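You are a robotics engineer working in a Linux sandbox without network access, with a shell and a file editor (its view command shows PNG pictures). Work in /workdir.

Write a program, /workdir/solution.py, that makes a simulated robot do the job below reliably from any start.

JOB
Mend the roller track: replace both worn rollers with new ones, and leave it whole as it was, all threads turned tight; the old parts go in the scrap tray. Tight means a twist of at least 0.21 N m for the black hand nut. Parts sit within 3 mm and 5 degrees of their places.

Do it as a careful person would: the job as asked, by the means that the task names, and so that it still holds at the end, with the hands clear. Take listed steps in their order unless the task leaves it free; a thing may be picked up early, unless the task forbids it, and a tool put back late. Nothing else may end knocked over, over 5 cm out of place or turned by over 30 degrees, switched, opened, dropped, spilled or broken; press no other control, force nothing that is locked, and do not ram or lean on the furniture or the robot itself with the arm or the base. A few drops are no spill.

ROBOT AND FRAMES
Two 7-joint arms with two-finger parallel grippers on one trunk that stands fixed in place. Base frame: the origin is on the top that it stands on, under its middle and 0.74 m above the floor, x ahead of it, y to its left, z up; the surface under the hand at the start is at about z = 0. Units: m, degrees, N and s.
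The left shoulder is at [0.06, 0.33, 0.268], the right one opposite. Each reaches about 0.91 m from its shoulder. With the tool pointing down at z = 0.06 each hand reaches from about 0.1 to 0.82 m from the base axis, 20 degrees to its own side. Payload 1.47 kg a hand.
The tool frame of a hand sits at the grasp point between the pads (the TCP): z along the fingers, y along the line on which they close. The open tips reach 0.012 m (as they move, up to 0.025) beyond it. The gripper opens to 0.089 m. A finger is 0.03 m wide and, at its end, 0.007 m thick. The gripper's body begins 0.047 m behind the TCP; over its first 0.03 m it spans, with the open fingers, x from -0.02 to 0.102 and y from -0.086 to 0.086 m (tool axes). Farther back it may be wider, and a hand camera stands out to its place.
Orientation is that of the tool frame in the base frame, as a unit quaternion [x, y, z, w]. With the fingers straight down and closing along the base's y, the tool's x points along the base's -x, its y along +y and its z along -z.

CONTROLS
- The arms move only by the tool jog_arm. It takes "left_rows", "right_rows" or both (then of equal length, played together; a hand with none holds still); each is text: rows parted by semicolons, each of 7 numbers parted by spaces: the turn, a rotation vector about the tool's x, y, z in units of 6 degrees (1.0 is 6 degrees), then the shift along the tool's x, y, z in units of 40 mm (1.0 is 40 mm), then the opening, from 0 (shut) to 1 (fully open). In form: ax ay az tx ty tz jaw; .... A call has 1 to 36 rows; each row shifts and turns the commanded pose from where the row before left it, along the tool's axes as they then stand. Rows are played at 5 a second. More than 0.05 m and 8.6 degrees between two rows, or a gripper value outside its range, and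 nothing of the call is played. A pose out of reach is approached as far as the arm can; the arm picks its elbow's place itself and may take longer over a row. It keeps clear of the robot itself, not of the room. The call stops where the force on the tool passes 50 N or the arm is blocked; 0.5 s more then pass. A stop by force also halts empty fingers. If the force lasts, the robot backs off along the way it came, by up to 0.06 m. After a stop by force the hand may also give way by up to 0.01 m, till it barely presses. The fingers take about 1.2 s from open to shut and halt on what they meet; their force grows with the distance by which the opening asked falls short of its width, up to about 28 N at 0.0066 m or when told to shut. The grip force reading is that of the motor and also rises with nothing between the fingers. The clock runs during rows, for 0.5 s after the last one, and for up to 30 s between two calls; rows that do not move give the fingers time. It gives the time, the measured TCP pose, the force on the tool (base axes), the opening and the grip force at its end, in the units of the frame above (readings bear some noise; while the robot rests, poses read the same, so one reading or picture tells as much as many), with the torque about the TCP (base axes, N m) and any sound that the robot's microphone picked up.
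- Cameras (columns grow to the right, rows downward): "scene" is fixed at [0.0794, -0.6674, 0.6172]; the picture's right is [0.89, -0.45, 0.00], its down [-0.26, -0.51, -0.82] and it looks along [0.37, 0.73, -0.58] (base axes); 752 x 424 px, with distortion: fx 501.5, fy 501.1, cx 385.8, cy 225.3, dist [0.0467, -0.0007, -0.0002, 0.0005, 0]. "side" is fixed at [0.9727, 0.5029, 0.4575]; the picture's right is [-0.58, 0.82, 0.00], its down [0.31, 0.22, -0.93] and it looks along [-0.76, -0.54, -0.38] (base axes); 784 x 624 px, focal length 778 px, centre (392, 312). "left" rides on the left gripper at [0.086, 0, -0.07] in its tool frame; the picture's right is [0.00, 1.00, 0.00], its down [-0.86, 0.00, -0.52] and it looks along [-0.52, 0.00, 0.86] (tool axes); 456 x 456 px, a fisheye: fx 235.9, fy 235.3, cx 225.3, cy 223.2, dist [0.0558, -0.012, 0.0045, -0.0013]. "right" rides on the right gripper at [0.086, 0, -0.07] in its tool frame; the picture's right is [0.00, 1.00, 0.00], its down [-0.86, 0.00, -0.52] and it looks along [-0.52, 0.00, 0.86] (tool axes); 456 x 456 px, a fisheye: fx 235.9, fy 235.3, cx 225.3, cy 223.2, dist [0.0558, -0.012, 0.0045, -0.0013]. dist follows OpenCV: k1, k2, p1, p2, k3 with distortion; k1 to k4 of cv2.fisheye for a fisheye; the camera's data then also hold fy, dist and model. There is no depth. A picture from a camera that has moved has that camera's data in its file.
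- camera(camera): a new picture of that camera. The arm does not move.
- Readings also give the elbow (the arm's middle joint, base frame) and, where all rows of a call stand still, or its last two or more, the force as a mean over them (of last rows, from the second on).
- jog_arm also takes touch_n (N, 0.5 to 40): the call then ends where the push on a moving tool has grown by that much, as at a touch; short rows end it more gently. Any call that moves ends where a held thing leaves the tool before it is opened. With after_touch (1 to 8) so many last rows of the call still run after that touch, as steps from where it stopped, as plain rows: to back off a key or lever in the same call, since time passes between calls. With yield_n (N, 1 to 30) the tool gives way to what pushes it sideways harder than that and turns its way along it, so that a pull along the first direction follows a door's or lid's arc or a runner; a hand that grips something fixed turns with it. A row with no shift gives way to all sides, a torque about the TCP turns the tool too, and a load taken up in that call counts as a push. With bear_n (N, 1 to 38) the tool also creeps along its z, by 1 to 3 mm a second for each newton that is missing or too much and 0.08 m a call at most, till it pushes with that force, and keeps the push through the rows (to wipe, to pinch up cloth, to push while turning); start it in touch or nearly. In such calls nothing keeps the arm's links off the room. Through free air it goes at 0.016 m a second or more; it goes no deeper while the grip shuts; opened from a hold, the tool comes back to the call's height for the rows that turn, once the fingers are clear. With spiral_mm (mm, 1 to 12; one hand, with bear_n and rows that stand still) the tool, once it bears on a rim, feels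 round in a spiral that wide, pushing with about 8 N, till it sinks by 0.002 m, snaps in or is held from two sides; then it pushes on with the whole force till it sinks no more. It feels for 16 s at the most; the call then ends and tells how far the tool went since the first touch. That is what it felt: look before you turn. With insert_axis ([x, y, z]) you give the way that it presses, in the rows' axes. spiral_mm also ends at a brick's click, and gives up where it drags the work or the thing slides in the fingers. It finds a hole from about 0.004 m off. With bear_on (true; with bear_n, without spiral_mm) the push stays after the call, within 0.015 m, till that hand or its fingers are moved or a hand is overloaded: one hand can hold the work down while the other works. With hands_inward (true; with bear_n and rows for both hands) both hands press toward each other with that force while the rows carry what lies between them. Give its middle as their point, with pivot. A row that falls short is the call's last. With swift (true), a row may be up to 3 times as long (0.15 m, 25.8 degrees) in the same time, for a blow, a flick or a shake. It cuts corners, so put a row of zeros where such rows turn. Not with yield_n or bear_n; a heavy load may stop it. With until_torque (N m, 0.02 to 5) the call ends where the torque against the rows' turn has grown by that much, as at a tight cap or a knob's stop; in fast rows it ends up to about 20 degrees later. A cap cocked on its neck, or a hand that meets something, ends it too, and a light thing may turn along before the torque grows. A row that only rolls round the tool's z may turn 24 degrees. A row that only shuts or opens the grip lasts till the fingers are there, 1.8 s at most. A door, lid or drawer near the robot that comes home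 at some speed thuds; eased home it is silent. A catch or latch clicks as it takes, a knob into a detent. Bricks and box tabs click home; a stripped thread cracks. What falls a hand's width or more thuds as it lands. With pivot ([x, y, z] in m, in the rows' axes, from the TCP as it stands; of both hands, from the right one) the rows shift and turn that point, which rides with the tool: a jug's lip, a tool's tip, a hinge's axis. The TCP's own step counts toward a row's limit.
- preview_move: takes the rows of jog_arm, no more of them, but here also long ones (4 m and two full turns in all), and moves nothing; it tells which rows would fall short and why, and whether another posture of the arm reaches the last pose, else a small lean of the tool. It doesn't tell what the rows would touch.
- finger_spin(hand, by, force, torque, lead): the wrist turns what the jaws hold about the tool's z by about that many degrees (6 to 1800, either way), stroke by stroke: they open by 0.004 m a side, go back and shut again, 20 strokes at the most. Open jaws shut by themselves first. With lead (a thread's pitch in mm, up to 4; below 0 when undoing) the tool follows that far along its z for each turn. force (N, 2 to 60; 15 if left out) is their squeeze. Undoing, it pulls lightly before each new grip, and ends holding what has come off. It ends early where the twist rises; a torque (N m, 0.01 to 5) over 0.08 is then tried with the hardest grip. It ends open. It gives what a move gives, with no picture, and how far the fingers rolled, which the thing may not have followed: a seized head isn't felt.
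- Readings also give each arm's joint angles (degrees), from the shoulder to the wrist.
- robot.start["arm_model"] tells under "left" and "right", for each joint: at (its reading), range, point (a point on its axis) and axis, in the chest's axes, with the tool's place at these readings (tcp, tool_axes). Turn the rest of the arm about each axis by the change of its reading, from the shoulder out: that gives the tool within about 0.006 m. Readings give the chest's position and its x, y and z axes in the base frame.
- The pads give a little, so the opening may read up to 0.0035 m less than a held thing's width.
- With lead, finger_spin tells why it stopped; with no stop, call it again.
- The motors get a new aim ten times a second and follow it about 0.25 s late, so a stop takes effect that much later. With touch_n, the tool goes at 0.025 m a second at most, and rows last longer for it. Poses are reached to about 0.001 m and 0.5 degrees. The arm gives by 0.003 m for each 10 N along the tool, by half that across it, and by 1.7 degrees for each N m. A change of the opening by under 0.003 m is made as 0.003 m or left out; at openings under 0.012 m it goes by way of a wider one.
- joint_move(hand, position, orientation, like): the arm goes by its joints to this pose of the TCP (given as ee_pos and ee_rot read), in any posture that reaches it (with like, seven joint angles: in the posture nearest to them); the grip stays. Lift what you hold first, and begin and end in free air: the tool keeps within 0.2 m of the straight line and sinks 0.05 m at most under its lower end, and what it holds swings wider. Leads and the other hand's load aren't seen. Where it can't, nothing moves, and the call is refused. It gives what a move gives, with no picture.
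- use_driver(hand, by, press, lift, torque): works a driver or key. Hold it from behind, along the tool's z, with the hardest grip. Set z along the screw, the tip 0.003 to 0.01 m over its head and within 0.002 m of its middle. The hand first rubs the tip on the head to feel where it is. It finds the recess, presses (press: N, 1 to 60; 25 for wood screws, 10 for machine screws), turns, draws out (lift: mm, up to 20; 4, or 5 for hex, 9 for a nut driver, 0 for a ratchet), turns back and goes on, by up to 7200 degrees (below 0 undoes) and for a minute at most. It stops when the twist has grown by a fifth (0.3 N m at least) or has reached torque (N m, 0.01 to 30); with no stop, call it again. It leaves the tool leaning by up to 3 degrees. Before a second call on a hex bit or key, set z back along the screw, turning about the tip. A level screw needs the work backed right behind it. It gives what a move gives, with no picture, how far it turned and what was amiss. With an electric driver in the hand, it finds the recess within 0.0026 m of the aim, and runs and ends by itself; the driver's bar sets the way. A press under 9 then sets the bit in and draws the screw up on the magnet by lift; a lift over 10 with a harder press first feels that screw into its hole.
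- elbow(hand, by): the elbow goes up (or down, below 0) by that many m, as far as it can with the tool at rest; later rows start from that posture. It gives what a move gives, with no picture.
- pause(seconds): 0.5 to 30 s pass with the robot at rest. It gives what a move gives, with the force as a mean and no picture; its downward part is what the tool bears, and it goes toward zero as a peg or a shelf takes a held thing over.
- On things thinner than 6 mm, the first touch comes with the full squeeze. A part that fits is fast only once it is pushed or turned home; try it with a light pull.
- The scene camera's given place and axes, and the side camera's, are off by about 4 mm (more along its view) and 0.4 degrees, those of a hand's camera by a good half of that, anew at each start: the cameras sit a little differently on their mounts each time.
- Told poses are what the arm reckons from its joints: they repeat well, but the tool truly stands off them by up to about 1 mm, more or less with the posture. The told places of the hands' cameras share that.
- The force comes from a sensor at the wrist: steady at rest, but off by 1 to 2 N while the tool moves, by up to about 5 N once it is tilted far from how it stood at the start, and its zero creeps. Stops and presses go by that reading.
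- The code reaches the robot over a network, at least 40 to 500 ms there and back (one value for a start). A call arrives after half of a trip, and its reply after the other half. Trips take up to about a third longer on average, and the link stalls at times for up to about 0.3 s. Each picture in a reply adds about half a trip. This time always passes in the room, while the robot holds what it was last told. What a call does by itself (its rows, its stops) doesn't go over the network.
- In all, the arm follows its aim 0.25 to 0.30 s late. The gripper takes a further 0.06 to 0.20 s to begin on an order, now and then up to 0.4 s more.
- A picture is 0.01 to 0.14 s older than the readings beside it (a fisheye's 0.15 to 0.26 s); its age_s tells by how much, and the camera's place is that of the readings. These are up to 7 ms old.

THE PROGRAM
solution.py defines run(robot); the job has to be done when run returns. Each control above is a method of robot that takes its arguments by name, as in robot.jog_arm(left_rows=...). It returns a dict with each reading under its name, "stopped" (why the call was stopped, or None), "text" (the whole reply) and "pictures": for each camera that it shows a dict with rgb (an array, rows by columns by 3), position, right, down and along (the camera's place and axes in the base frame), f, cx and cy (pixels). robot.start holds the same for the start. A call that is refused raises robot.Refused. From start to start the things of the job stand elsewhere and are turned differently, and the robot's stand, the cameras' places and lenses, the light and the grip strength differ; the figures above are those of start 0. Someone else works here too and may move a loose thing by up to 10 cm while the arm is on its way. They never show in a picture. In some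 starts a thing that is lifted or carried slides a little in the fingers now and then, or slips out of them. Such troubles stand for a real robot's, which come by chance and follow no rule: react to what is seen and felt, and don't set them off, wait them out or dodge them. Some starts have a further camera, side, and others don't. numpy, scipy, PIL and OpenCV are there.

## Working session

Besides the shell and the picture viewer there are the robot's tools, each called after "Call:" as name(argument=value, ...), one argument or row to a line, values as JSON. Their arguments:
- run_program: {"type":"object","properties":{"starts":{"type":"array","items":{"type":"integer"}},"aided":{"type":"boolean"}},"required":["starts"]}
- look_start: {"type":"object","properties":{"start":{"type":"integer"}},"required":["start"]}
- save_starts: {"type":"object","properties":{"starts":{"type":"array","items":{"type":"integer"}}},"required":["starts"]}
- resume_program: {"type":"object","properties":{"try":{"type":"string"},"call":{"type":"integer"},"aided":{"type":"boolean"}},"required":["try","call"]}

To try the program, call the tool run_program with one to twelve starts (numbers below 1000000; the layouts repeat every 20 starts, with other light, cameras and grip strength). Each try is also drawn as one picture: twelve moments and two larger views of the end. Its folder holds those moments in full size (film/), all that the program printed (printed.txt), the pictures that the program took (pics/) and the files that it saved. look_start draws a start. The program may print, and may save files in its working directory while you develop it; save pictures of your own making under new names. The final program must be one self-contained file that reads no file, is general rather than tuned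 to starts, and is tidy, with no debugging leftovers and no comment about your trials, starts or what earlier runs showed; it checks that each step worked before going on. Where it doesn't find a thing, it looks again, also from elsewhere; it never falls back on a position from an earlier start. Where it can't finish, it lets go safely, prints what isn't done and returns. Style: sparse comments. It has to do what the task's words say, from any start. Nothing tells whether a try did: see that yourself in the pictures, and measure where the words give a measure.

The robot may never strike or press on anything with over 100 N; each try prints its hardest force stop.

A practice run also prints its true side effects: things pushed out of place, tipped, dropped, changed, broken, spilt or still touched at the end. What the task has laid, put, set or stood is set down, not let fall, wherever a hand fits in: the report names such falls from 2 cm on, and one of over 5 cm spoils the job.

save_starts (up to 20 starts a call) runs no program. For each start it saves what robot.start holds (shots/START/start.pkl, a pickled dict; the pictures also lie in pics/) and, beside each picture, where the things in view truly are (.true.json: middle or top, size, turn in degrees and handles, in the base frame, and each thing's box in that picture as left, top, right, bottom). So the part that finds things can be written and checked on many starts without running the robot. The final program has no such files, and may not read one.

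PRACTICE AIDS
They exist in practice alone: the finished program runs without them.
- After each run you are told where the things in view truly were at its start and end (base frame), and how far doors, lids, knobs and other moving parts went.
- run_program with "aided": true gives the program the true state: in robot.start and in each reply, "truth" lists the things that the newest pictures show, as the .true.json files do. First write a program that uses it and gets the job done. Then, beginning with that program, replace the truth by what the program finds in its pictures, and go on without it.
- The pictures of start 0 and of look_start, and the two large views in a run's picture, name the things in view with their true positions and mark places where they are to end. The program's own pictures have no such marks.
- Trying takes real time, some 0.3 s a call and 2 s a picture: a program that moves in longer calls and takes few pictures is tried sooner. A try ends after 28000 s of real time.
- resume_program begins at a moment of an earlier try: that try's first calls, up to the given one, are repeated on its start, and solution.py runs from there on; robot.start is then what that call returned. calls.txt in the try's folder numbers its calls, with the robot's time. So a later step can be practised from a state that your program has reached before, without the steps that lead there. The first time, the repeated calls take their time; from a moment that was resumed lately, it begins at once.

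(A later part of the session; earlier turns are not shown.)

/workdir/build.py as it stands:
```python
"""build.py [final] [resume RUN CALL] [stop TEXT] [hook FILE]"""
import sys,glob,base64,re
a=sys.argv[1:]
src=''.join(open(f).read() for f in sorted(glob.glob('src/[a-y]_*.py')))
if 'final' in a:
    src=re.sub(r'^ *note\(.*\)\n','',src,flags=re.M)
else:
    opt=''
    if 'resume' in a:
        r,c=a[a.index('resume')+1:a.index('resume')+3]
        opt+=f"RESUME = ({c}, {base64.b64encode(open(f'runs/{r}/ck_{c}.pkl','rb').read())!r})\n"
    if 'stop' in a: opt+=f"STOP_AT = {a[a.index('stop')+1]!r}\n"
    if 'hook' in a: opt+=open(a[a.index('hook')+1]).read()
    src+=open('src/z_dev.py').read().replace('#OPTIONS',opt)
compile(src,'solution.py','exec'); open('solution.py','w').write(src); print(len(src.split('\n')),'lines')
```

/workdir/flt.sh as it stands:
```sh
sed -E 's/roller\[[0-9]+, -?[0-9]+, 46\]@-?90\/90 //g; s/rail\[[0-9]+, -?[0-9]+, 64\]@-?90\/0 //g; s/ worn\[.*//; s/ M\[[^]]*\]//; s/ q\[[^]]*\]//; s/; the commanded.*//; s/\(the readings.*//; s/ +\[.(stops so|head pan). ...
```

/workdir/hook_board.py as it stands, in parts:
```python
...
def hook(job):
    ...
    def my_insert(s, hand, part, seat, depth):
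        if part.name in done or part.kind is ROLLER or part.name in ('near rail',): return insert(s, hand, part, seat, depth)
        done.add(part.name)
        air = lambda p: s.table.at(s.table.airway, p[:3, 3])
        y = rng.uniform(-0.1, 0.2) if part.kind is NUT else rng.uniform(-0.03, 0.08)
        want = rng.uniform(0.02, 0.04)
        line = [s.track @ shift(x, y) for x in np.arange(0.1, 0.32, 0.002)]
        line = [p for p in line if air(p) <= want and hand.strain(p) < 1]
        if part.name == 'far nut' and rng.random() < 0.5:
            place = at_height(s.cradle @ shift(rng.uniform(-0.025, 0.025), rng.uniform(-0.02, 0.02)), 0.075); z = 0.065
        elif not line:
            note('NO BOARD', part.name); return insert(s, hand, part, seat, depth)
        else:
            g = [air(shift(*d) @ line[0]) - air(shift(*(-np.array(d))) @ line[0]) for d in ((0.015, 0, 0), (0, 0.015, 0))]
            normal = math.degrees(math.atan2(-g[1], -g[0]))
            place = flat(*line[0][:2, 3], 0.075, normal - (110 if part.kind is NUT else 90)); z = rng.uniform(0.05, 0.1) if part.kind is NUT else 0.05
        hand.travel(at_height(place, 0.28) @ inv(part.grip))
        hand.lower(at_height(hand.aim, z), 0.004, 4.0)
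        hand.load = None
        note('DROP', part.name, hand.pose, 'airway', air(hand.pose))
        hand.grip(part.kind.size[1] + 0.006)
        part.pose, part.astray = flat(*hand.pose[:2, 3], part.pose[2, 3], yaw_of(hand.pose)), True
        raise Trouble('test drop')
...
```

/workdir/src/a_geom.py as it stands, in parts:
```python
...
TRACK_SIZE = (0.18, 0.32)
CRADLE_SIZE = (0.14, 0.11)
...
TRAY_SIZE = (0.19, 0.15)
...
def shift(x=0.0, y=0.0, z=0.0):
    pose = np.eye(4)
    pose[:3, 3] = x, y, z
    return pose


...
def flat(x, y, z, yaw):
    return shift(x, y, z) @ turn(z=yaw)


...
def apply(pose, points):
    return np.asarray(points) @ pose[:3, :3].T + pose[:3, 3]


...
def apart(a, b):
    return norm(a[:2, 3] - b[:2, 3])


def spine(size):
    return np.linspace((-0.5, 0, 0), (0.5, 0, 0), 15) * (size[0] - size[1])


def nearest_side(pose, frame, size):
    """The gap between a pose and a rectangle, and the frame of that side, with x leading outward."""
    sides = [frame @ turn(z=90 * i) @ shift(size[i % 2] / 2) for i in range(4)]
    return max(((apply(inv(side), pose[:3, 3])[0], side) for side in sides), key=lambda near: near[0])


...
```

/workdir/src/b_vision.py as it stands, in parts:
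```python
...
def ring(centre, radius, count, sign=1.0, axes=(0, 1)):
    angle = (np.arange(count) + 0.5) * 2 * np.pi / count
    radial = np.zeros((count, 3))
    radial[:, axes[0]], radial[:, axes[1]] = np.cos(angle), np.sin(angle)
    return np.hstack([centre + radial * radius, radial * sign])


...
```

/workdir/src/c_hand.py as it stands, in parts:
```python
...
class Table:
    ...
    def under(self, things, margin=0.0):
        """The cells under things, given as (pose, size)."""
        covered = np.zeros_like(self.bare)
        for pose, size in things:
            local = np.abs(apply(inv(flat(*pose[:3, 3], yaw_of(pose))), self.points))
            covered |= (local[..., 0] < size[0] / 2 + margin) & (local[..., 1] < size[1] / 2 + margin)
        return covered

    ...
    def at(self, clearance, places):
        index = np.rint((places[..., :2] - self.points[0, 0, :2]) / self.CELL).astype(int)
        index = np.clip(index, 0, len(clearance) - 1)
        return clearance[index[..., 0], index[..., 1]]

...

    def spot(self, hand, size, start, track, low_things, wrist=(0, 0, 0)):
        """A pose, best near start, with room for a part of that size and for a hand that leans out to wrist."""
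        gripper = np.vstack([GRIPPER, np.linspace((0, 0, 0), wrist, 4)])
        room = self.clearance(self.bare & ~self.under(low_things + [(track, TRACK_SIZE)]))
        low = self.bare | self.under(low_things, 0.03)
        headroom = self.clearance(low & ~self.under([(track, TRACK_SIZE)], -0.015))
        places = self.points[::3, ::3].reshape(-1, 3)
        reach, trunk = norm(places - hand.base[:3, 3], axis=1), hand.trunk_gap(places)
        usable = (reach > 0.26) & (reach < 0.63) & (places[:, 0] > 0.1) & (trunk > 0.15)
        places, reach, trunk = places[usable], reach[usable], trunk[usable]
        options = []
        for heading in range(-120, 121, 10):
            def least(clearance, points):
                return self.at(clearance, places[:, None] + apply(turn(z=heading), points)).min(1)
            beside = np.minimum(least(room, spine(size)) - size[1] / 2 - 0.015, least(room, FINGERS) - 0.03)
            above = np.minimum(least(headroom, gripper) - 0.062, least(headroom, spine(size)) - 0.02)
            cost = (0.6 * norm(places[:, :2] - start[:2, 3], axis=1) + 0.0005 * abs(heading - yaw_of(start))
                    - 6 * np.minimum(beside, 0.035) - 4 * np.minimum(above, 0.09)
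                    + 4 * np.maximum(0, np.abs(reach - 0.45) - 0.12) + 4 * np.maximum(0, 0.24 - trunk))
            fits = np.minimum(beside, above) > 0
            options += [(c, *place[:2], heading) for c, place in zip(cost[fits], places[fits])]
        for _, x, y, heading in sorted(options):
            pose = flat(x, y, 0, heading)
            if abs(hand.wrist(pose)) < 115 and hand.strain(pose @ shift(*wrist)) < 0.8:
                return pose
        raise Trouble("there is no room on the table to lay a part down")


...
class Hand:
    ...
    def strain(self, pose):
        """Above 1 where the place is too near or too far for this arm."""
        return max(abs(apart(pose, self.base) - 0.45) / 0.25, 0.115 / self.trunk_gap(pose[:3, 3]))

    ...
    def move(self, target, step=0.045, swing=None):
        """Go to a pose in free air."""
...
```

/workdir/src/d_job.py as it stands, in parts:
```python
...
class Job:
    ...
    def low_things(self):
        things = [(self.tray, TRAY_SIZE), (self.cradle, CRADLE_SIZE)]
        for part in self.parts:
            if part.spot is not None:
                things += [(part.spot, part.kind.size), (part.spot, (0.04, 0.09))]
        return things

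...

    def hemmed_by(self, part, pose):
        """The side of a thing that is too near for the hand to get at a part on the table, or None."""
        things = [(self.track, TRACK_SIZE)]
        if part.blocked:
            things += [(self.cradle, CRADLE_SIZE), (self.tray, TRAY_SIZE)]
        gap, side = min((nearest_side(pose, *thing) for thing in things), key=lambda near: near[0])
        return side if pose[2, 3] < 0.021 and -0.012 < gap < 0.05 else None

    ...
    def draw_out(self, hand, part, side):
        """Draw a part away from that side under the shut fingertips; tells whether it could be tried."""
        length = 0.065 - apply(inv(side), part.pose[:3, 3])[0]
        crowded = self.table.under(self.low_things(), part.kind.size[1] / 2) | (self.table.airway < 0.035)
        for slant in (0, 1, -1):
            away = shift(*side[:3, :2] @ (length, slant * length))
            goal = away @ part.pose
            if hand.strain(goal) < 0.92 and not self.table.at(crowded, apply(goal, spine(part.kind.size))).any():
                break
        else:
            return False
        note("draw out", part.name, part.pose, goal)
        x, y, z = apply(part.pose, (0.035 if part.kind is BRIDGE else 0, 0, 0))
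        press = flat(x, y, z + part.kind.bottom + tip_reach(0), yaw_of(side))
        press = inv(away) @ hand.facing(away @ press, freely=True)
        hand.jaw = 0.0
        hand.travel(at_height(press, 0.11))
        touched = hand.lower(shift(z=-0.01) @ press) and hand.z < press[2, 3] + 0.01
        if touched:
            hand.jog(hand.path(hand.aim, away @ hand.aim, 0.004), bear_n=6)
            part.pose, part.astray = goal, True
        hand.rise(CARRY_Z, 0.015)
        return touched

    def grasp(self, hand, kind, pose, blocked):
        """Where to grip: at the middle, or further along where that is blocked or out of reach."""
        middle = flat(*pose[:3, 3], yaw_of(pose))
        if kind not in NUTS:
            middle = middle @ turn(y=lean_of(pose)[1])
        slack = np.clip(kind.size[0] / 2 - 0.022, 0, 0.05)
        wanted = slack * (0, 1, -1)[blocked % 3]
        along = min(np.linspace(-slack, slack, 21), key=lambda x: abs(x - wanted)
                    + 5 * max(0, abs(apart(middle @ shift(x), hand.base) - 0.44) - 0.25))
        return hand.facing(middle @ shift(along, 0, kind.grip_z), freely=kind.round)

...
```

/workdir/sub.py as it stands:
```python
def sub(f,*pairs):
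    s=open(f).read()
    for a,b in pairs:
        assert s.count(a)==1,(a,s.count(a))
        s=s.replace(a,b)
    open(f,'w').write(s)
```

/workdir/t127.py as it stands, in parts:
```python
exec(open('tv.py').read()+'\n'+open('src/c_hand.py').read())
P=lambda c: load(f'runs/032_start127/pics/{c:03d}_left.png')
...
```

Call:
run_program(
  starts=[47,46,44,50,53,49,51,42],
  aided=true,
)

```text
start 47: the program ran to its end; ended at 1555 s after 463 calls; force stops 0; side effects: none; picture: runs/033_start47/film.png
truly, at the start (base frame, m): orange roller middle [0.38, 0.28, 0.046], turned -90.0 degrees; orange roller middle [0.432, 0.475, 0.025], turned -95.0 degrees; orange roller middle [0.38, 0.176, 0.046], turned -90.0 degrees; orange roller middle [0.427, 0.415, 0.025], turned -95.0 degrees; orange roller middle [0.38, 0.072, 0.046], turned -90.0 degrees; orange roller middle [0.38, 0.02, 0.046], turned -90.0 degrees; white guide rail middle [0.321, 0.15, 0.064], turned -90.0 degrees; white guide rail middle [0.439, 0.15, 0.064], turned -90.0 degrees; yellow sensor bridge middle [0.38, 0.15, 0.089], turned -90.0 degrees; black hand nut middle [0.321, 0.15, 0.094], turned -90.0 degrees; black hand nut middle [0.439, 0.15, 0.094], turned -90.0 degrees; worn roller middle [0.38, 0.228, 0.046], turned -90.0 degrees; worn roller middle [0.38, 0.124, 0.046], turned -90.0 degrees; scrap top [0.46, -0.131, 0.004], turned -80.0 degrees; roller cradle middle [0.429, 0.445, 0.014], turned -95.0 degrees; scrap tray middle [0.46, -0.131, 0.018], turned -80.0 degrees
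truly, at the end (base frame, m): orange roller middle [0.38, 0.28, 0.046], turned -90.0 degrees; orange roller middle [0.38, 0.124, 0.046], turned -90.0 degrees; orange roller middle [0.38, 0.176, 0.046], turned -90.0 degrees; orange roller middle [0.381, 0.228, 0.046], turned -90.0 degrees; orange roller middle [0.38, 0.072, 0.046], turned -90.0 degrees; orange roller middle [0.38, 0.02, 0.046], turned -90.0 degrees; white guide rail middle [0.321, 0.15, 0.064], turned -90.0 degrees; white guide rail middle [0.439, 0.15, 0.064], turned -90.0 degrees; yellow sensor bridge middle [0.381, 0.15, 0.089], turned -90.0 degrees; black hand nut middle [0.321, 0.15, 0.094], turned -153.0 degrees; black hand nut middle [0.439, 0.15, 0.094], turned -145.0 degrees; worn roller middle [0.454, -0.103, 0.018], turned -79.0 degrees; worn roller middle [0.466, -0.158, 0.018], turned -79.0 degrees; scrap top [0.46, -0.131, 0.004], turned -80.0 degrees; roller cradle middle [0.429, 0.445, 0.014], turned -95.0 degrees
While trying to fit the far rail: test drop
While trying to fit the far rail: the fingers do not get down to the far rail
While trying to fit the far rail: the fingers do not get down to the far rail
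While trying to fit the far rail: the fingers do not get down to the far rail
While trying to fit the bridge: test drop
While trying to fit the bridge: the fingers do not get down to the bridge
While trying to tighten the near nut: test drop
While trying to tighten the far nut: test drop
The track is mended.

start 46: the program ran to its end; ended at 1014 s after 353 calls; force stops 0; side effects: none; picture: runs/033_start46/film.png
truly, at the start (base frame, m): orange roller middle [0.33, 0.18, 0.046], turned -90.0 degrees; orange roller middle [0.242, 0.36, 0.025], turned -76.0 degrees; orange roller middle [0.33, 0.076, 0.046], turned -90.0 degrees; orange roller middle [0.257, 0.302, 0.025], turned -76.0 degrees; orange roller middle [0.33, -0.028, 0.046], turned -90.0 degrees; orange roller middle [0.33, -0.08, 0.046], turned -90.0 degrees; white guide rail middle [0.271, 0.05, 0.064], turned -90.0 degrees; white guide rail middle [0.389, 0.05, 0.064], turned -90.0 degrees; yellow sensor bridge middle [0.33, 0.05, 0.089], turned -90.0 degrees; black hand nut middle [0.271, 0.05, 0.094], turned -90.0 degrees; black hand nut middle [0.389, 0.05, 0.094], turned -90.0 degrees; worn roller middle [0.33, 0.128, 0.046], turned -90.0 degrees; worn roller middle [0.33, 0.024, 0.046], turned -90.0 degrees; scrap top [0.267, -0.23, 0.004], turned -96.0 degrees; leaflet middle [0.582, 0.021, 0.133], turned -92.0 degrees; roller cradle middle [0.25, 0.331, 0.014], turned -76.0 degrees
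truly, at the end (base frame, m): orange roller middle [0.33, 0.18, 0.046], turned -90.0 degrees; orange roller middle [0.33, 0.024, 0.046], turned -90.0 degrees; orange roller middle [0.33, 0.076, 0.046], turned -90.0 degrees; orange roller middle [0.33, 0.128, 0.046], turned -90.0 degrees; orange roller middle [0.33, -0.028, 0.046], turned -90.0 degrees; orange roller middle [0.33, -0.08, 0.046], turned -90.0 degrees; white guide rail middle [0.271, 0.051, 0.064], turned -90.0 degrees; white guide rail middle [0.389, 0.05, 0.064], turned -90.0 degrees; yellow sensor bridge middle [0.467, 0.078, 0.016], turned 176.0 degrees; black hand nut middle [0.454, 0.605, 0.009], turned -90.0 degrees; black hand nut middle [0.469, 0.426, 0.009], turned -101.0 degrees; worn roller middle [0.271, -0.203, 0.018], turned -96.0 degrees; worn roller middle [0.265, -0.258, 0.018], turned -96.0 degrees; scrap top [0.267, -0.23, 0.004], turned -96.0 degrees; leaflet middle [0.587, 0.02, 0.133], turned -92.0 degrees; scrap tray middle [0.267, -0.23, 0.018], turned -96.0 degrees
While trying to fit the far rail: test drop
While trying to fit the bridge: test drop
While trying to fit the bridge: the fingers do not get down to the bridge
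While trying to fit the bridge: the fingers do not get down to the bridge
While trying to fit the bridge: the fingers do not get down to the bridge
While trying to fit the bridge: the fingers do not get down to the bridge
While trying to fit the bridge: the fingers do not get down to the bridge
Not done: fit the bridge; tighten the near nut; tighten the far nut; check the finished track

start 44: the program ran to its end; ended at 1781 s after 494 calls; force stops 0; side effects: none; picture: runs/033_start44/film.png
truly, at the start (base frame, m): orange roller middle [0.43, 0.18, 0.046], turned -90.0 degrees; orange roller middle [0.331, 0.323, 0.025], turned -104.0 degrees; orange roller middle [0.43, 0.076, 0.046], turned -90.0 degrees; orange roller middle [0.316, 0.265, 0.025], turned -104.0 degrees; orange roller middle [0.43, -0.028, 0.046], turned -90.0 degrees; orange roller middle [0.43, -0.08, 0.046], turned -90.0 degrees; white guide rail middle [0.371, 0.05, 0.064], turned -90.0 degrees; white guide rail middle [0.489, 0.05, 0.064], turned -90.0 degrees; yellow sensor bridge middle [0.43, 0.05, 0.089], turned -90.0 degrees; black hand nut middle [0.371, 0.05, 0.094], turned -90.0 degrees; black hand nut middle [0.489, 0.05, 0.094], turned -90.0 degrees; worn roller middle [0.43, 0.128, 0.046], turned -90.0 degrees; worn roller middle [0.43, 0.024, 0.046], turned -90.0 degrees; scrap top [0.345, -0.236, 0.004], turned -114.0 degrees; scrap tray middle [0.345, -0.236, 0.018], turned -114.0 degrees; roller cradle middle [0.324, 0.294, 0.014], turned -104.0 degrees
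truly, at the end (base frame, m): orange roller middle [0.43, 0.18, 0.046], turned -90.0 degrees; orange roller middle [0.43, 0.024, 0.046], turned -90.0 degrees; orange roller middle [0.43, 0.076, 0.046], turned -90.0 degrees; orange roller middle [0.43, 0.128, 0.046], turned -90.0 degrees; orange roller middle [0.43, -0.028, 0.046], turned -90.0 degrees; orange roller middle [0.43, -0.08, 0.046], turned -90.0 degrees; white guide rail middle [0.371, 0.049, 0.064], turned -90.0 degrees; white guide rail middle [0.489, 0.05, 0.064], turned -90.0 degrees; yellow sensor bridge middle [0.429, 0.05, 0.089], turned -90.0 degrees; black hand nut middle [0.371, 0.05, 0.094], turned 159.0 degrees; black hand nut middle [0.489, 0.05, 0.094], turned -74.0 degrees; worn roller middle [0.356, -0.21, 0.018], turned -114.0 degrees; worn roller middle [0.333, -0.261, 0.018], turned -115.0 degrees; scrap top [0.345, -0.236, 0.004], turned -114.0 degrees
While trying to take off the bridge: the bridge has slipped out of the fingers
While trying to fit the far rail: test drop
While trying to fit the far rail: the fingers do not get down to the far rail
While trying to fit the far rail: the fingers do not get down to the far rail
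While trying to fit the far rail: the fingers do not get down to the far rail
While trying to fit the bridge: test drop
While trying to tighten the near nut: test drop
While trying to tighten the near nut: the near nut has slipped out of the fingers
While trying to tighten the far nut: test drop
The track is mended.

start 50: the program ran to its end; ended at 2014 s after 621 calls; force stops 0; side effects: none; picture: runs/033_start50/film.png
truly, at the start (base frame, m): orange roller middle [0.38, 0.18, 0.046], turned -90.0 degrees; orange roller middle [0.372, 0.358, 0.025], turned -69.0 degrees; orange roller middle [0.38, 0.076, 0.046], turned -90.0 degrees; orange roller middle [0.394, 0.302, 0.025], turned -69.0 degrees; orange roller middle [0.38, -0.028, 0.046], turned -90.0 degrees; orange roller middle [0.38, -0.08, 0.046], turned -90.0 degrees; white guide rail middle [0.321, 0.05, 0.064], turned -90.0 degrees; white guide rail middle [0.439, 0.05, 0.064], turned -90.0 degrees; yellow sensor bridge middle [0.38, 0.05, 0.089], turned -90.0 degrees; black hand nut middle [0.321, 0.05, 0.094], turned -90.0 degrees; black hand nut middle [0.439, 0.05, 0.094], turned -90.0 degrees; worn roller middle [0.38, 0.128, 0.046], turned -90.0 degrees; worn roller middle [0.38, 0.024, 0.046], turned -90.0 degrees; scrap top [0.421, -0.225, 0.004], turned -107.0 degrees; scrap tray middle [0.421, -0.225, 0.018], turned -107.0 degrees; roller cradle middle [0.383, 0.33, 0.014], turned -69.0 degrees
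truly, at the end (base frame, m): orange roller middle [0.38, 0.18, 0.046], turned -90.0 degrees; orange roller middle [0.38, 0.024, 0.046], turned -90.0 degrees; orange roller middle [0.38, 0.076, 0.046], turned -90.0 degrees; orange roller middle [0.38, 0.128, 0.046], turned -90.0 degrees; orange roller middle [0.38, -0.028, 0.046], turned -90.0 degrees; orange roller middle [0.38, -0.08, 0.046], turned -90.0 degrees; white guide rail middle [0.321, 0.05, 0.064], turned -90.0 degrees; white guide rail middle [0.439, 0.049, 0.064], turned -90.0 degrees; yellow sensor bridge middle [0.381, 0.049, 0.089], turned -90.0 degrees; black hand nut middle [0.321, 0.05, 0.094], turned 45.0 degrees; black hand nut middle [0.439, 0.05, 0.094], turned 84.0 degrees; worn roller middle [0.435, -0.199, 0.018], turned -107.0 degrees; worn roller middle [0.419, -0.253, 0.018], turned -107.0 degrees; scrap top [0.421, -0.225, 0.004], turned -107.0 degrees; roller cradle middle [0.383, 0.33, 0.014], turned -69.0 degrees
While trying to fit the far rail: test drop
While trying to fit the far rail: the fingers do not get down to the far rail
While trying to fit the bridge: test drop
While trying to fit the bridge: the fingers do not get down to the bridge
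While trying to tighten the near nut: test drop
While trying to tighten the far nut: test drop
The track is mended.

start 53: the program ran to its end; ended at 1652 s after 514 calls; force stops 0; side effects: none; picture: runs/033_start53/film.png
truly, at the start (base frame, m): orange roller middle [0.28, 0.13, 0.046], turned -90.0 degrees; orange roller middle [0.232, 0.331, 0.025], turned -106.0 degrees; orange roller middle [0.28, 0.026, 0.046], turned -90.0 degrees; orange roller middle [0.215, 0.273, 0.025], turned -106.0 degrees; orange roller middle [0.28, -0.078, 0.046], turned -90.0 degrees; orange roller middle [0.28, -0.13, 0.046], turned -90.0 degrees; white guide rail middle [0.221, 0.0, 0.064], turned -90.0 degrees; white guide rail middle [0.339, 0.0, 0.064], turned -90.0 degrees; yellow sensor bridge middle [0.28, 0.0, 0.089], turned -90.0 degrees; black hand nut middle [0.221, 0.0, 0.094], turned -90.0 degrees; black hand nut middle [0.339, 0.0, 0.094], turned -90.0 degrees; worn roller middle [0.28, 0.078, 0.046], turned -90.0 degrees; worn roller middle [0.28, -0.026, 0.046], turned -90.0 degrees; scrap top [0.318, -0.326, 0.004], turned -71.0 degrees; scrap tray middle [0.318, -0.326, 0.018], turned -71.0 degrees; leaflet middle [0.57, 0.049, 0.133], turned -86.0 degrees
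truly, at the end (base frame, m): orange roller middle [0.28, 0.13, 0.046], turned -90.0 degrees; orange roller middle [0.28, -0.026, 0.046], turned -90.0 degrees; orange roller middle [0.28, 0.026, 0.046], turned -90.0 degrees; orange roller middle [0.281, 0.078, 0.046], turned -90.0 degrees; orange roller middle [0.28, -0.078, 0.046], turned -90.0 degrees; orange roller middle [0.28, -0.13, 0.046], turned -90.0 degrees; white guide rail middle [0.221, -0.001, 0.064], turned -90.0 degrees; white guide rail middle [0.338, 0.0, 0.064], turned -90.0 degrees; yellow sensor bridge middle [0.28, 0.0, 0.089], turned -90.0 degrees; black hand nut middle [0.221, 0.0, 0.094], turned -54.0 degrees; black hand nut middle [0.339, 0.0, 0.094], turned -73.0 degrees; worn roller middle [0.309, -0.298, 0.018], turned -71.0 degrees; worn roller middle [0.327, -0.351, 0.018], turned -71.0 degrees; scrap top [0.318, -0.326, 0.004], turned -71.0 degrees; circlip carton middle [0.6, -0.635, 0.045], turned -98.0 degrees; scrap tray middle [0.318, -0.326, 0.018], turned -71.0 degrees
While trying to take off the bridge: the bridge has slipped out of the fingers
While trying to take off the bridge: the bridge has slipped out of the fingers
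While trying to fit the first new roller: the fingers do not get down to the first new roller
While trying to fit the far rail: test drop
While trying to fit the far rail: the fingers do not get down to the far rail
While trying to fit the far rail: the fingers do not get down to the far rail
While trying to fit the bridge: test drop
While trying to fit the bridge: the fingers do not get down to the bridge
While trying to fit the bridge: the fingers do not get down to the bridge
While trying to tighten the near nut: the near nut has slipped out of the fingers
While trying to tighten the far nut: test drop
The track is mended.

start 49: the program ran to its end; ended at 1077 s after 356 calls; force stops 0; side effects: none; picture: runs/033_start49/film.png
truly, at the start (base frame, m): orange roller middle [0.33, 0.23, 0.046], turned -90.0 degrees; orange roller middle [0.228, 0.432, 0.025], turned -93.0 degrees; orange roller middle [0.33, 0.126, 0.046], turned -90.0 degrees; orange roller middle [0.224, 0.372, 0.025], turned -93.0 degrees; orange roller middle [0.33, 0.022, 0.046], turned -90.0 degrees; orange roller middle [0.33, -0.03, 0.046], turned -90.0 degrees; white guide rail middle [0.271, 0.1, 0.064], turned -90.0 degrees; white guide rail middle [0.389, 0.1, 0.064], turned -90.0 degrees; yellow sensor bridge middle [0.33, 0.1, 0.089], turned -90.0 degrees; black hand nut middle [0.271, 0.1, 0.094], turned -90.0 degrees; black hand nut middle [0.389, 0.1, 0.094], turned -90.0 degrees; worn roller middle [0.33, 0.178, 0.046], turned -90.0 degrees; worn roller middle [0.33, 0.074, 0.046], turned -90.0 degrees; scrap top [0.266, -0.203, 0.004], turned -54.0 degrees; leaflet middle [0.614, 0.069, 0.133], turned -88.0 degrees; roller cradle middle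 [0.226, 0.402, 0.014], turned -93.0 degrees
truly, at the end (base frame, m): orange roller middle [0.33, 0.23, 0.046], turned -90.0 degrees; orange roller middle [0.33, 0.074, 0.046], turned -90.0 degrees; orange roller middle [0.33, 0.126, 0.046], turned -90.0 degrees; orange roller middle [0.331, 0.178, 0.046], turned -90.0 degrees; orange roller middle [0.33, 0.022, 0.046], turned -90.0 degrees; orange roller middle [0.33, -0.03, 0.046], turned -90.0 degrees; white guide rail middle [0.271, 0.1, 0.064], turned -90.0 degrees; white guide rail middle [0.389, 0.1, 0.064], turned -90.0 degrees; yellow sensor bridge middle [0.497, 0.16, 0.016], turned -178.0 degrees; black hand nut middle [0.425, 0.636, 0.009], turned -81.0 degrees; black hand nut middle [0.305, 0.545, 0.009], turned -81.0 degrees; worn roller middle [0.283, -0.225, 0.018], turned -54.0 degrees; worn roller middle [0.249, -0.18, 0.018], turned -54.0 degrees; scrap top [0.266, -0.203, 0.004], turned -54.0 degrees; leaflet middle [0.621, 0.068, 0.133], turned -89.0 degrees; scrap tray middle [0.266, -0.203, 0.018], turned -54.0 degrees
While trying to fit the far rail: test drop
While trying to fit the bridge: test drop
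While trying to fit the bridge: the fingers do not get down to the bridge
While trying to fit the bridge: the fingers do not get down to the bridge
While trying to fit the bridge: the fingers do not get down to the bridge
While trying to fit the bridge: the fingers do not get down to the bridge
While trying to fit the bridge: the fingers do not get down to the bridge
Not done: fit the bridge; tighten the near nut; tighten the far nut; check the finished track

start 51: the program ran to its end; ended at 1710 s after 474 calls; force stops 0; side effects: none; picture: runs/033_start51/film.png
truly, at the start (base frame, m): orange roller middle [0.28, 0.13, 0.046], turned -90.0 degrees; orange roller middle [0.346, 0.325, 0.025], turned -121.0 degrees; orange roller middle [0.28, 0.026, 0.046], turned -90.0 degrees; orange roller middle [0.315, 0.273, 0.025], turned -121.0 degrees; orange roller middle [0.28, -0.078, 0.046], turned -90.0 degrees; orange roller middle [0.28, -0.13, 0.046], turned -90.0 degrees; white guide rail middle [0.221, 0.0, 0.064], turned -90.0 degrees; white guide rail middle [0.339, 0.0, 0.064], turned -90.0 degrees; yellow sensor bridge middle [0.28, 0.0, 0.089], turned -90.0 degrees; black hand nut middle [0.221, 0.0, 0.094], turned -90.0 degrees; black hand nut middle [0.339, 0.0, 0.094], turned -90.0 degrees; worn roller middle [0.28, 0.078, 0.046], turned -90.0 degrees; worn roller middle [0.28, -0.026, 0.046], turned -90.0 degrees; scrap top [0.274, -0.339, 0.004], turned -96.0 degrees; leaflet middle [0.553, 0.006, 0.133], turned -92.0 degrees; roller cradle middle [0.331, 0.299, 0.014], turned -121.0 degrees
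truly, at the end (base frame, m): orange roller middle [0.28, 0.13, 0.046], turned -90.0 degrees; orange roller middle [0.28, 0.078, 0.046], turned -90.0 degrees; orange roller middle [0.28, 0.026, 0.046], turned -90.0 degrees; orange roller middle [0.28, -0.026, 0.046], turned -90.0 degrees; orange roller middle [0.28, -0.078, 0.046], turned -90.0 degrees; orange roller middle [0.28, -0.13, 0.046], turned -90.0 degrees; white guide rail middle [0.221, 0.0, 0.064], turned -90.0 degrees; white guide rail middle [0.339, 0.0, 0.064], turned -90.0 degrees; yellow sensor bridge middle [0.281, 0.0, 0.089], turned -90.0 degrees; black hand nut middle [0.221, 0.0, 0.094], turned 163.0 degrees; black hand nut middle [0.339, 0.0, 0.094], turned -63.0 degrees; worn roller middle [0.28, -0.309, 0.018], turned -96.0 degrees; worn roller middle [0.274, -0.364, 0.018], turned -96.0 degrees; scrap top [0.274, -0.339, 0.004], turned -96.0 degrees; circlip carton middle [0.6, -0.635, 0.045], turned -98.0 degrees; scrap tray middle [0.274, -0.339, 0.018], turned -96.0 degrees
While trying to fit the far rail: test drop
While trying to fit the bridge: test drop
While trying to fit the bridge: the fingers do not get down to the bridge
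While trying to fit the bridge: the fingers do not get down to the bridge
While trying to tighten the near nut: the fingers missed the near nut
While trying to tighten the near nut: test drop
While trying to tighten the far nut: test drop
The track is mended.

start 42: the program ran to its end; ended at 1895 s after 552 calls; force stops 0; side effects: none; picture: runs/033_start42/film.png
truly, at the start (base frame, m): orange roller middle [0.43, 0.33, 0.046], turned -90.0 degrees; orange roller middle [0.344, 0.502, 0.025], turned -76.0 degrees; orange roller middle [0.43, 0.226, 0.046], turned -90.0 degrees; orange roller middle [0.359, 0.444, 0.025], turned -76.0 degrees; orange roller middle [0.43, 0.122, 0.046], turned -90.0 degrees; orange roller middle [0.43, 0.07, 0.046], turned -90.0 degrees; white guide rail middle [0.371, 0.2, 0.064], turned -90.0 degrees; white guide rail middle [0.489, 0.2, 0.064], turned -90.0 degrees; yellow sensor bridge middle [0.43, 0.2, 0.089], turned -90.0 degrees; black hand nut middle [0.371, 0.2, 0.094], turned -90.0 degrees; black hand nut middle [0.489, 0.2, 0.094], turned -90.0 degrees; worn roller middle [0.43, 0.278, 0.046], turned -90.0 degrees; worn roller middle [0.43, 0.174, 0.046], turned -90.0 degrees; scrap top [0.402, -0.097, 0.004], turned -56.0 degrees; scrap tray middle [0.402, -0.097, 0.018], turned -56.0 degrees; leaflet middle [0.688, 0.258, 0.133], turned -80.0 degrees
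truly, at the end (base frame, m): orange roller middle [0.43, 0.33, 0.046], turned -90.0 degrees; orange roller middle [0.43, 0.174, 0.046], turned -90.0 degrees; orange roller middle [0.43, 0.226, 0.046], turned -90.0 degrees; orange roller middle [0.43, 0.278, 0.046], turned -90.0 degrees; orange roller middle [0.43, 0.122, 0.046], turned -90.0 degrees; orange roller middle [0.43, 0.07, 0.046], turned -90.0 degrees; white guide rail middle [0.371, 0.199, 0.064], turned -90.0 degrees; white guide rail middle [0.489, 0.199, 0.064], turned -90.0 degrees; yellow sensor bridge middle [0.43, 0.2, 0.089], turned -90.0 degrees; black hand nut middle [0.371, 0.2, 0.094], turned 159.0 degrees; black hand nut middle [0.489, 0.2, 0.094], turned -137.0 degrees; worn roller middle [0.417, -0.12, 0.018], turned -57.0 degrees; worn roller middle [0.387, -0.074, 0.018], turned -57.0 degrees; scrap top [0.402, -0.097, 0.004], turned -56.0 degrees; roller cradle middle [0.351, 0.473, 0.014], turned -76.0 degrees
While trying to take off the near rail: the near rail has slipped out of the fingers
While trying to fit the far rail: test drop
While trying to fit the bridge: test drop
While trying to fit the bridge: the fingers do not get down to the bridge
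While trying to fit the bridge: the fingers do not get down to the bridge
While trying to tighten the near nut: test drop
While trying to tighten the near nut: the fingers do not get down to the near nut
While trying to tighten the near nut: the fingers do not get down to the near nut
While trying to tighten the near nut: the fingers do not get down to the near nut
While trying to tighten the far nut: test drop
The track is mended.
```

```bash
cd /workdir; for s in 46 49; do echo == $s; sh flt.sh 033_start$s | sed -n '/DROP bridge/,$p' | grep -E '^##|TOUCH' | cut -c1-190 | head -30; done; echo == 47;  sh flt.sh 033_start47 | sed -n '/DROP far rail/,/DROP bridge/p' | grep -E '^##|TOUCH' | cut -c1-190 | head -24; echo == 53; sh flt.sh 033_start53 | sed -n '/STEP fit the first new/,/STEP fit the second new/p' | cut -c1-190 | head -24
```

```text
== 46
## DROP bridge <467.5 77.8 49.9 | 0.0 0.0 -94.6> airway 0.020
## TROUBLE fit the bridge test drop
## STEP fit the bridge at call 309 cpu 39.644
## locate bridge [0.156 0.032] <467.2 78.2 1.1 | 0.0 1.7 -93.7> <467.3 77.6 3.9 | 0.0 0.9 -93.7> 0.981
320 [950] l jog_ar 32,touch_n=4.0 <467.4 77.6 52.7 | -0.0 1.0 -93.2> F[-0.6, 0.5, 1.3] w0.0497 g0  TOUCH
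## TROUBLE fit the bridge the fingers do not get down to the bridge
## STEP fit the bridge at call 321 cpu 43.102
## locate bridge [0.156 0.032] <467.3 77.6 3.9 | 0.0 0.9 -93.7> <467.4 78.6 3.7 | 0.0 0.8 -93.7> 0.981
328 [965] l jog_ar 33,touch_n=4.0 <464.2 28.1 42.0 | 0.1 0.9 -93.6> F[-0.5, 0.6, 1.2] w0.0405 g0  TOUCH
## TROUBLE fit the bridge the fingers do not get down to the bridge
## STEP fit the bridge at call 329 cpu 43.250
## locate bridge [0.156 0.032] <467.4 78.6 3.7 | 0.0 0.8 -93.7> <467.4 77.2 4.4 | 0.0 0.8 -93.7> 0.981
336 [980] l jog_ar 32,touch_n=4.0 <471.4 127.0 47.2 | 0.1 0.9 -93.8> F[-0.8, 0.8, 1.0] w0.0405 g0  TOUCH
## TROUBLE fit the bridge the fingers do not get down to the bridge
## STEP fit the bridge at call 337 cpu 43.452
## locate bridge [0.156 0.032] <467.4 77.2 4.4 | 0.0 0.8 -93.7> <467.2 77.5 4.4 | 0.0 0.8 -93.7> 0.981
344 [996] l jog_ar 33,touch_n=4.0 <467.4 76.7 41.3 | -0.0 0.8 -93.6> F[-0.8, 0.6, 1.0] w0.0405 g0  TOUCH
## TROUBLE fit the bridge the fingers do not get down to the bridge
## STEP fit the bridge at call 345 cpu 43.619
## locate bridge [0.156 0.032] <467.2 77.5 4.4 | 0.0 0.8 -93.7> <467.2 78.6 4.0 | 0.0 0.7 -93.7> 1.000
352 [1012] l jog_ar 33,touch_n=4.0 <463.9 27.2 35.6 | 0.1 0.6 -93.7> F[-0.7, 0.9, 1.1] w0.0405 g0  TOUCH
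## TROUBLE fit the bridge the fingers do not get down to the bridge
## END [fit the bridge]
== 49
## DROP bridge <497.4 158.1 50.0 | 0.0 0.2 -89.1> airway 0.025
## TROUBLE fit the bridge test drop
## STEP fit the bridge at call 312 cpu 40.996
## locate bridge [0.156 0.032] <497.3 160.0 0.9 | -0.0 1.5 -88.1> <497.3 159.6 4.5 | -0.0 0.2 -88.1> 0.938
323 [1016] l jog_ar 19,touch_n=4.0 <497.9 159.0 56.8 | 0.2 -0.1 -88.1> F[0.5, 0.7, -0.8] w0.0496 g0  TOUCH
## TROUBLE fit the bridge the fingers do not get down to the bridge
## STEP fit the bridge at call 324 cpu 44.234
## locate bridge [0.156 0.032] <497.3 159.6 4.5 | -0.0 0.2 -88.1> <497.2 160.4 3.9 | -0.0 0.2 -88.2> 0.952
331 [1031] l jog_ar 19,touch_n=4.0 <499.7 109.5 47.2 | 0.1 0.2 -88.1> F[0.8, 0.5, -0.4] w0.0403 g0  TOUCH
## TROUBLE fit the bridge the fingers do not get down to the bridge
## STEP fit the bridge at call 332 cpu 44.356
## locate bridge [0.156 0.032] <497.2 160.4 3.9 | -0.0 0.2 -88.2> <497.3 159.5 4.6 | -0.0 0.3 -88.2> 0.942
339 [1045] l jog_ar 18,touch_n=4.0 <495.4 209.2 42.6 | 0.2 -0.0 -88.2> F[0.6, 0.2, -0.9] w0.0403 g0  TOUCH
## TROUBLE fit the bridge the fingers do not get down to the bridge
## STEP fit the bridge at call 340 cpu 44.504
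## locate bridge [0.156 0.032] <497.3 159.5 4.6 | -0.0 0.3 -88.2> <497.3 159.4 4.2 | -0.0 0.3 -88.2> 0.923
347 [1060] l jog_ar 19,touch_n=4.0 <497.0 159.3 39.6 | 0.1 0.4 -88.2> F[1.0, 0.4, -0.5] w0.0403 g0  TOUCH
## TROUBLE fit the bridge the fingers do not get down to the bridge
## STEP fit the bridge at call 348 cpu 44.606
## locate bridge [0.156 0.032] <497.3 159.4 4.2 | -0.0 0.3 -88.2> <497.1 160.4 3.7 | -0.1 0.4 -88.2> 0.913
355 [1074] l jog_ar 19,touch_n=4.0 <499.5 108.6 39.8 | 0.0 0.3 -88.2> F[0.6, 0.4, -0.6] w0.0403 g0  TOUCH
## TROUBLE fit the bridge the fingers do not get down to the bridge
## END [fit the bridge]
== 47
## DROP far rail <562.9 204.0 48.6 | 0.3 0.2 -89.8> airway 0.020
## TROUBLE fit the far rail test drop
## STEP fit the far rail at call 235 cpu 31.342
## locate far rail [0.300 0.018] <559.3 204.6 8.6 | 0.0 0.1 -87.4> <559.2 204.1 8.9 | 0.0 0.2 -87.4> 1.000
246 [799] l jog_ar 18,touch_n=4.0 <559.3 204.6 45.8 | 0.2 -0.0 -87.4> F[0.2, 0.2, 0.9] w0.0356 g0  TOUCH
## TROUBLE fit the far rail the fingers do not get down to the far rail
## STEP fit the far rail at call 247 cpu 42.424
## locate far rail [0.300 0.018] <559.2 204.1 8.9 | 0.0 0.2 -87.4> <559.3 203.9 9.2 | 0.0 0.1 -87.5> 1.000
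254 [812] l jog_ar 18,touch_n=4.0 <561.4 154.5 38.5 | 0.0 0.5 -87.6> F[0.2, -0.3, 0.5] w0.0264 g0  TOUCH
## TROUBLE fit the far rail the fingers do not get down to the far rail
## STEP fit the far rail at call 255 cpu 42.566
## locate far rail [0.300 0.018] <559.3 203.9 9.2 | 0.0 0.1 -87.5> <558.9 204.0 9.1 | 0.0 0.1 -87.4> 1.000
262 [826] l jog_ar 18,touch_n=4.0 <556.7 254.3 38.1 | -0.1 0.2 -87.4> F[0.6, 0.2, 0.6] w0.0264 g0  TOUCH
## TROUBLE fit the far rail the fingers do not get down to the far rail
## STEP fit the far rail at call 263 cpu 42.696
## locate far rail [0.300 0.018] <558.9 204.0 9.1 | 0.0 0.1 -87.4> <559.1 203.9 9.0 | 0.0 0.1 -87.4> 1.000
270 [840] l jog_ar 19,touch_n=4.0 <558.9 203.6 28.3 | 0.1 0.2 -87.4> F[0.2, -0.1, 0.1] w0.0264 g0  TOUCH
## in hand far rail <0.1 0.0 -22.0 | 0.0 0.0 0.0> <-0.2 0.4 -21.6 | -0.0 -0.1 -0.2> 1.000
##    level <-0.3 0.4 -22.0 | -0.0 0.0 -0.2> 0.928
285 [861] l jog_ar 26,touch_n=3.0 <439.2 150.2 85.9 | 0.2 0.1 -89.8> F[0.0, 0.0, 0.8] w0.0179 g28  TOUCH
## insert far rail 0 <-0.3 0.2 -0.2 | 0.2 0.1 0.1>
## seated far rail <-0.2 0.1 -0.0 | -0.0 -0.1 0.2> 0.962
## STEP fit the near rail at call 289 cpu 43.229
## locate near rail [0.300 0.018] <305.0 560.0 9.0 | 0.0 0.0 10.0> <305.1 559.8 9.0 | 0.0 -0.1 9.8> 1.000
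== 53
## STEP fit the first new roller at call 211 cpu 39.113
212 [731] r jog_ar ht_rows=7 <298.7 -332.7 339.6 | 0.2 -0.0 19.1> F[-0.7, -0.2, -0.9] w0.0889 g0  
213 [734] r jog_ar ht_rows=9 <298.5 -621.5 339.5 | 0.1 0.3 -40.3> F[-0.3, 0.2, -0.6] w0.0889 g0  
214 [734] r jog_ar ht_rows=1 <300.8 -619.7 339.3 | -0.1 -0.4 -39.7> F[-0.7, -0.4, -1.0] w0.0889 g0  
215 [736] l elbow by=0.3 <298.9 619.8 339.2 | 0.1 0.2 40.2> F[-0.2, -0.1, 0.4] w0.0889 g0  
216 [738] l jog_ar 9 <250.9 328.8 340.2 | 0.2 -0.1 -18.1> F[-0.3, 0.0, 0.3] w0.0455 g0  
217 [740] l jog_ar 6 <251.3 329.4 83.2 | -0.0 0.1 -17.9> F[-0.1, -0.3, 0.2] w0.0455 g0  
219 [742] l camera  <251.5 329.3 83.4 | 0.0 -0.1 -17.8> F[-0.3, -0.2, 0.3] w0.0455 g0  
   TRUE roller[232, 331, 25]@-106/90 roller[215, 273, 25]@-106/90 rail[366, 454, 9]@-90/0 rail[484, 516, 9]@-70/0 bridge[260, 589, 16]@-150/0 nut[439, 394, 9]@19/0 nut[409, 560, 9]@-90/0
## locate first new roller [0.094 0.028] <230.0 336.0 25.0 | 0.0 0.0 -18.0> <231.9 330.5 24.5 | 0.0 -0.0 -16.5> 0.868
220 [743] l jog_ar 1 <251.7 324.2 84.2 | 0.0 -0.1 -16.4> F[-0.1, -0.1, 0.3] w0.0455 g0  
221 [747] l jog_ar 19,touch_n=4.0 <251.0 324.7 80.9 | 0.0 -0.1 -16.6> F[0.1, -0.2, 0.3] w0.0455 g0  
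## TROUBLE fit the first new roller the fingers do not get down to the first new roller
222 [749] l jog_ar 5 <251.4 325.4 155.4 | 0.0 -0.2 -16.4> F[-0.1, -0.1, 0.1] w0.0455 g0  
## STEP fit the first new roller at call 222 cpu 39.290
223 [750] l elbow by=0.3 <251.5 325.4 155.1 | 0.0 -0.1 -16.6> F[-0.1, -0.1, 0.1] w0.0455 g0  
224 [751] l jog_ar 2 <255.6 322.8 82.8 | -0.1 0.1 -16.6> F[-0.3, -0.4, 0.2] w0.0455 g0  
226 [752] l camera  <255.3 323.0 82.5 | 0.0 -0.1 -16.6> F[-0.2, -0.3, 0.3] w0.0455 g0  
   TRUE roller[232, 331, 25]@-106/90 roller[215, 273, 25]@-106/90 rail[366, 454, 9]@-90/0 rail[484, 516, 9]@-70/0 bridge[260, 589, 16]@-150/0 nut[439, 394, 9]@19/0 nut[409, 560, 9]@-90/0
## locate first new roller [0.094 0.028] <231.9 330.5 24.5 | 0.0 -0.0 -16.5> <231.5 330.7 24.4 | 0.0 0.0 -16.6> 0.882
227 [758] l jog_ar 19,touch_n=4.0 <255.2 323.2 36.8 | -0.1 0.2 -16.6> F[0.0, -0.2, 0.3] w0.0364 g0  
228 [760] l jog_ar 1 <255.2 323.2 36.7 | -0.1 0.2 -16.6> F[-0.1, -0.5, 0.5] w0.0276 g28  
229 [762] l jog_ar 7 <255.2 322.7 87.0 | -0.1 0.1 -16.6> F[-0.1, -0.2, -1.3] w0.0276 g28  
230 [763] l jog_ar 3 <255.6 323.1 154.5 | -0.1 0.1 -16.6> F[-0.1, -0.3, -1.0] w0.0276 g28  
```

```bash
cd /workdir; python3 - <<'E'
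from sub import sub
sub('src/d_job.py',
('''    def hemmed_by(self, part, pose):
        """The side of a thing that is too near for the hand to get at a part on the table, or None."""
        things = [(self.track, TRACK_SIZE)]
        if part.blocked:
            things += [(self.cradle, CRADLE_SIZE), (self.tray, TRAY_SIZE)]
        gap, side = min((nearest_side(pose, *thing) for thing in things), key=lambda near: near[0])
''','''    def nearest(self, pose):
        things = (self.track, TRACK_SIZE), (self.cradle, CRADLE_SIZE), (self.tray, TRAY_SIZE)
        sides = [nearest_side(pose, *thing) for thing in things] + [self.table.nearest_tall_side(pose)]
        return min(sides, key=lambda near: near[0])

    def hemmed_by(self, part, pose):
        """The side of a thing that is too near for the hand to get at a part on the table, or None."""
        gap, side = self.nearest(pose) if part.blocked else nearest_side(pose, self.track, TRACK_SIZE)
'''),
('''        length = 0.065 - apply(inv(side), part.pose[:3, 3])[0]
        crowded = self.table.under(self.low_things(), part.kind.size[1] / 2) | (self.table.airway < 0.035)
        for slant in (0, 1, -1):
            away = shift(*side[:3, :2] @ (length, slant * length))
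            goal = away @ part.pose
            if hand.strain(goal) < 0.92 and not self.table.at(crowded, apply(goal, spine(part.kind.size))).any():
                break
        else:
            return False
''','''        def worth(move):
            pose = move @ part.pose
            fits = hand.strain(pose) < 0.92 and not self.table.at(crowded, apply(pose, spine(part.kind.size))).any()
            return min(0.065, self.nearest(pose)[0]) - 0.2 * norm(move[:3, 3]) if fits else -1

        crowded = self.table.under(self.low_things(), part.kind.size[1] / 2) | (self.table.airway < 0.015)
        away = max((shift(*side[:3, :2] @ (length, slant * length))
                    for length in np.arange(0.01, 0.08, 0.005) for slant in (0, 1, -1)), key=worth)
        if worth(away) < self.nearest(part.pose)[0] + 0.005:
            return False
        goal = away @ part.pose
'''),
("abs(apart(middle @ shift(x), hand.base) - 0.44) - 0.25))","abs(apart(middle @ shift(x), hand.base) - 0.445) - 0.245))"))
sub('src/c_hand.py',
('''    def spot(self, hand,''','''    def nearest_tall_side(self, pose):
        gap, around = self.at(self.airway, pose[:3, 3]), ring(pose[:3, 3], 0.02, 24)
        x, y, _ = self.at(self.airway, around) @ around[:, 3:]
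        return gap, flat(*pose[:3, 3], math.degrees(math.atan2(y, x))) @ shift(-gap)

    def spot(self, hand,'''))
sub('hook_board.py',
("""        if part.name == 'far nut' and rng.random() < 0.5:""",
"""        if part.name in ('far rail', 'near nut') and rng.random() < 0.7:
            place = s.track @ flat(0.09 + part.kind.size[1] / 2 + rng.uniform(0.0, 0.008), rng.uniform(-0.08, 0.08), 0.11, -90); z = 0.085
        elif part.name == 'far nut' and rng.random() < 0.5:"""))
E
sed -n '/def draw_out/,/return touched/p' src/d_job.py; python3 build.py hook hook_board.py
```

```text
    def draw_out(self, hand, part, side):
        """Draw a part away from that side under the shut fingertips; tells whether it could be tried."""
        def worth(move):
            pose = move @ part.pose
            fits = hand.strain(pose) < 0.92 and not self.table.at(crowded, apply(pose, spine(part.kind.size))).any()
            return min(0.065, self.nearest(pose)[0]) - 0.2 * norm(move[:3, 3]) if fits else -1

        crowded = self.table.under(self.low_things(), part.kind.size[1] / 2) | (self.table.airway < 0.015)
        away = max((shift(*side[:3, :2] @ (length, slant * length))
                    for length in np.arange(0.01, 0.08, 0.005) for slant in (0, 1, -1)), key=worth)
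        if worth(away) < self.nearest(part.pose)[0] + 0.005:
            return False
        goal = away @ part.pose
        note("draw out", part.name, part.pose, goal)
        x, y, z = apply(part.pose, (0.035 if part.kind is BRIDGE else 0, 0, 0))
        press = flat(x, y, z + part.kind.bottom + tip_reach(0), yaw_of(side))
        press = inv(away) @ hand.facing(away @ press, freely=True)
        hand.jaw = 0.0
        hand.travel(at_height(press, 0.11))
        touched = hand.lower(shift(z=-0.01) @ press) and hand.z < press[2, 3] + 0.01
        if touched:
            hand.jog(hand.path(hand.aim, away @ hand.aim, 0.004), bear_n=6)
            part.pose, part.astray = goal, True
        hand.rise(CARRY_Z, 0.015)
        return touched
1349 lines
```

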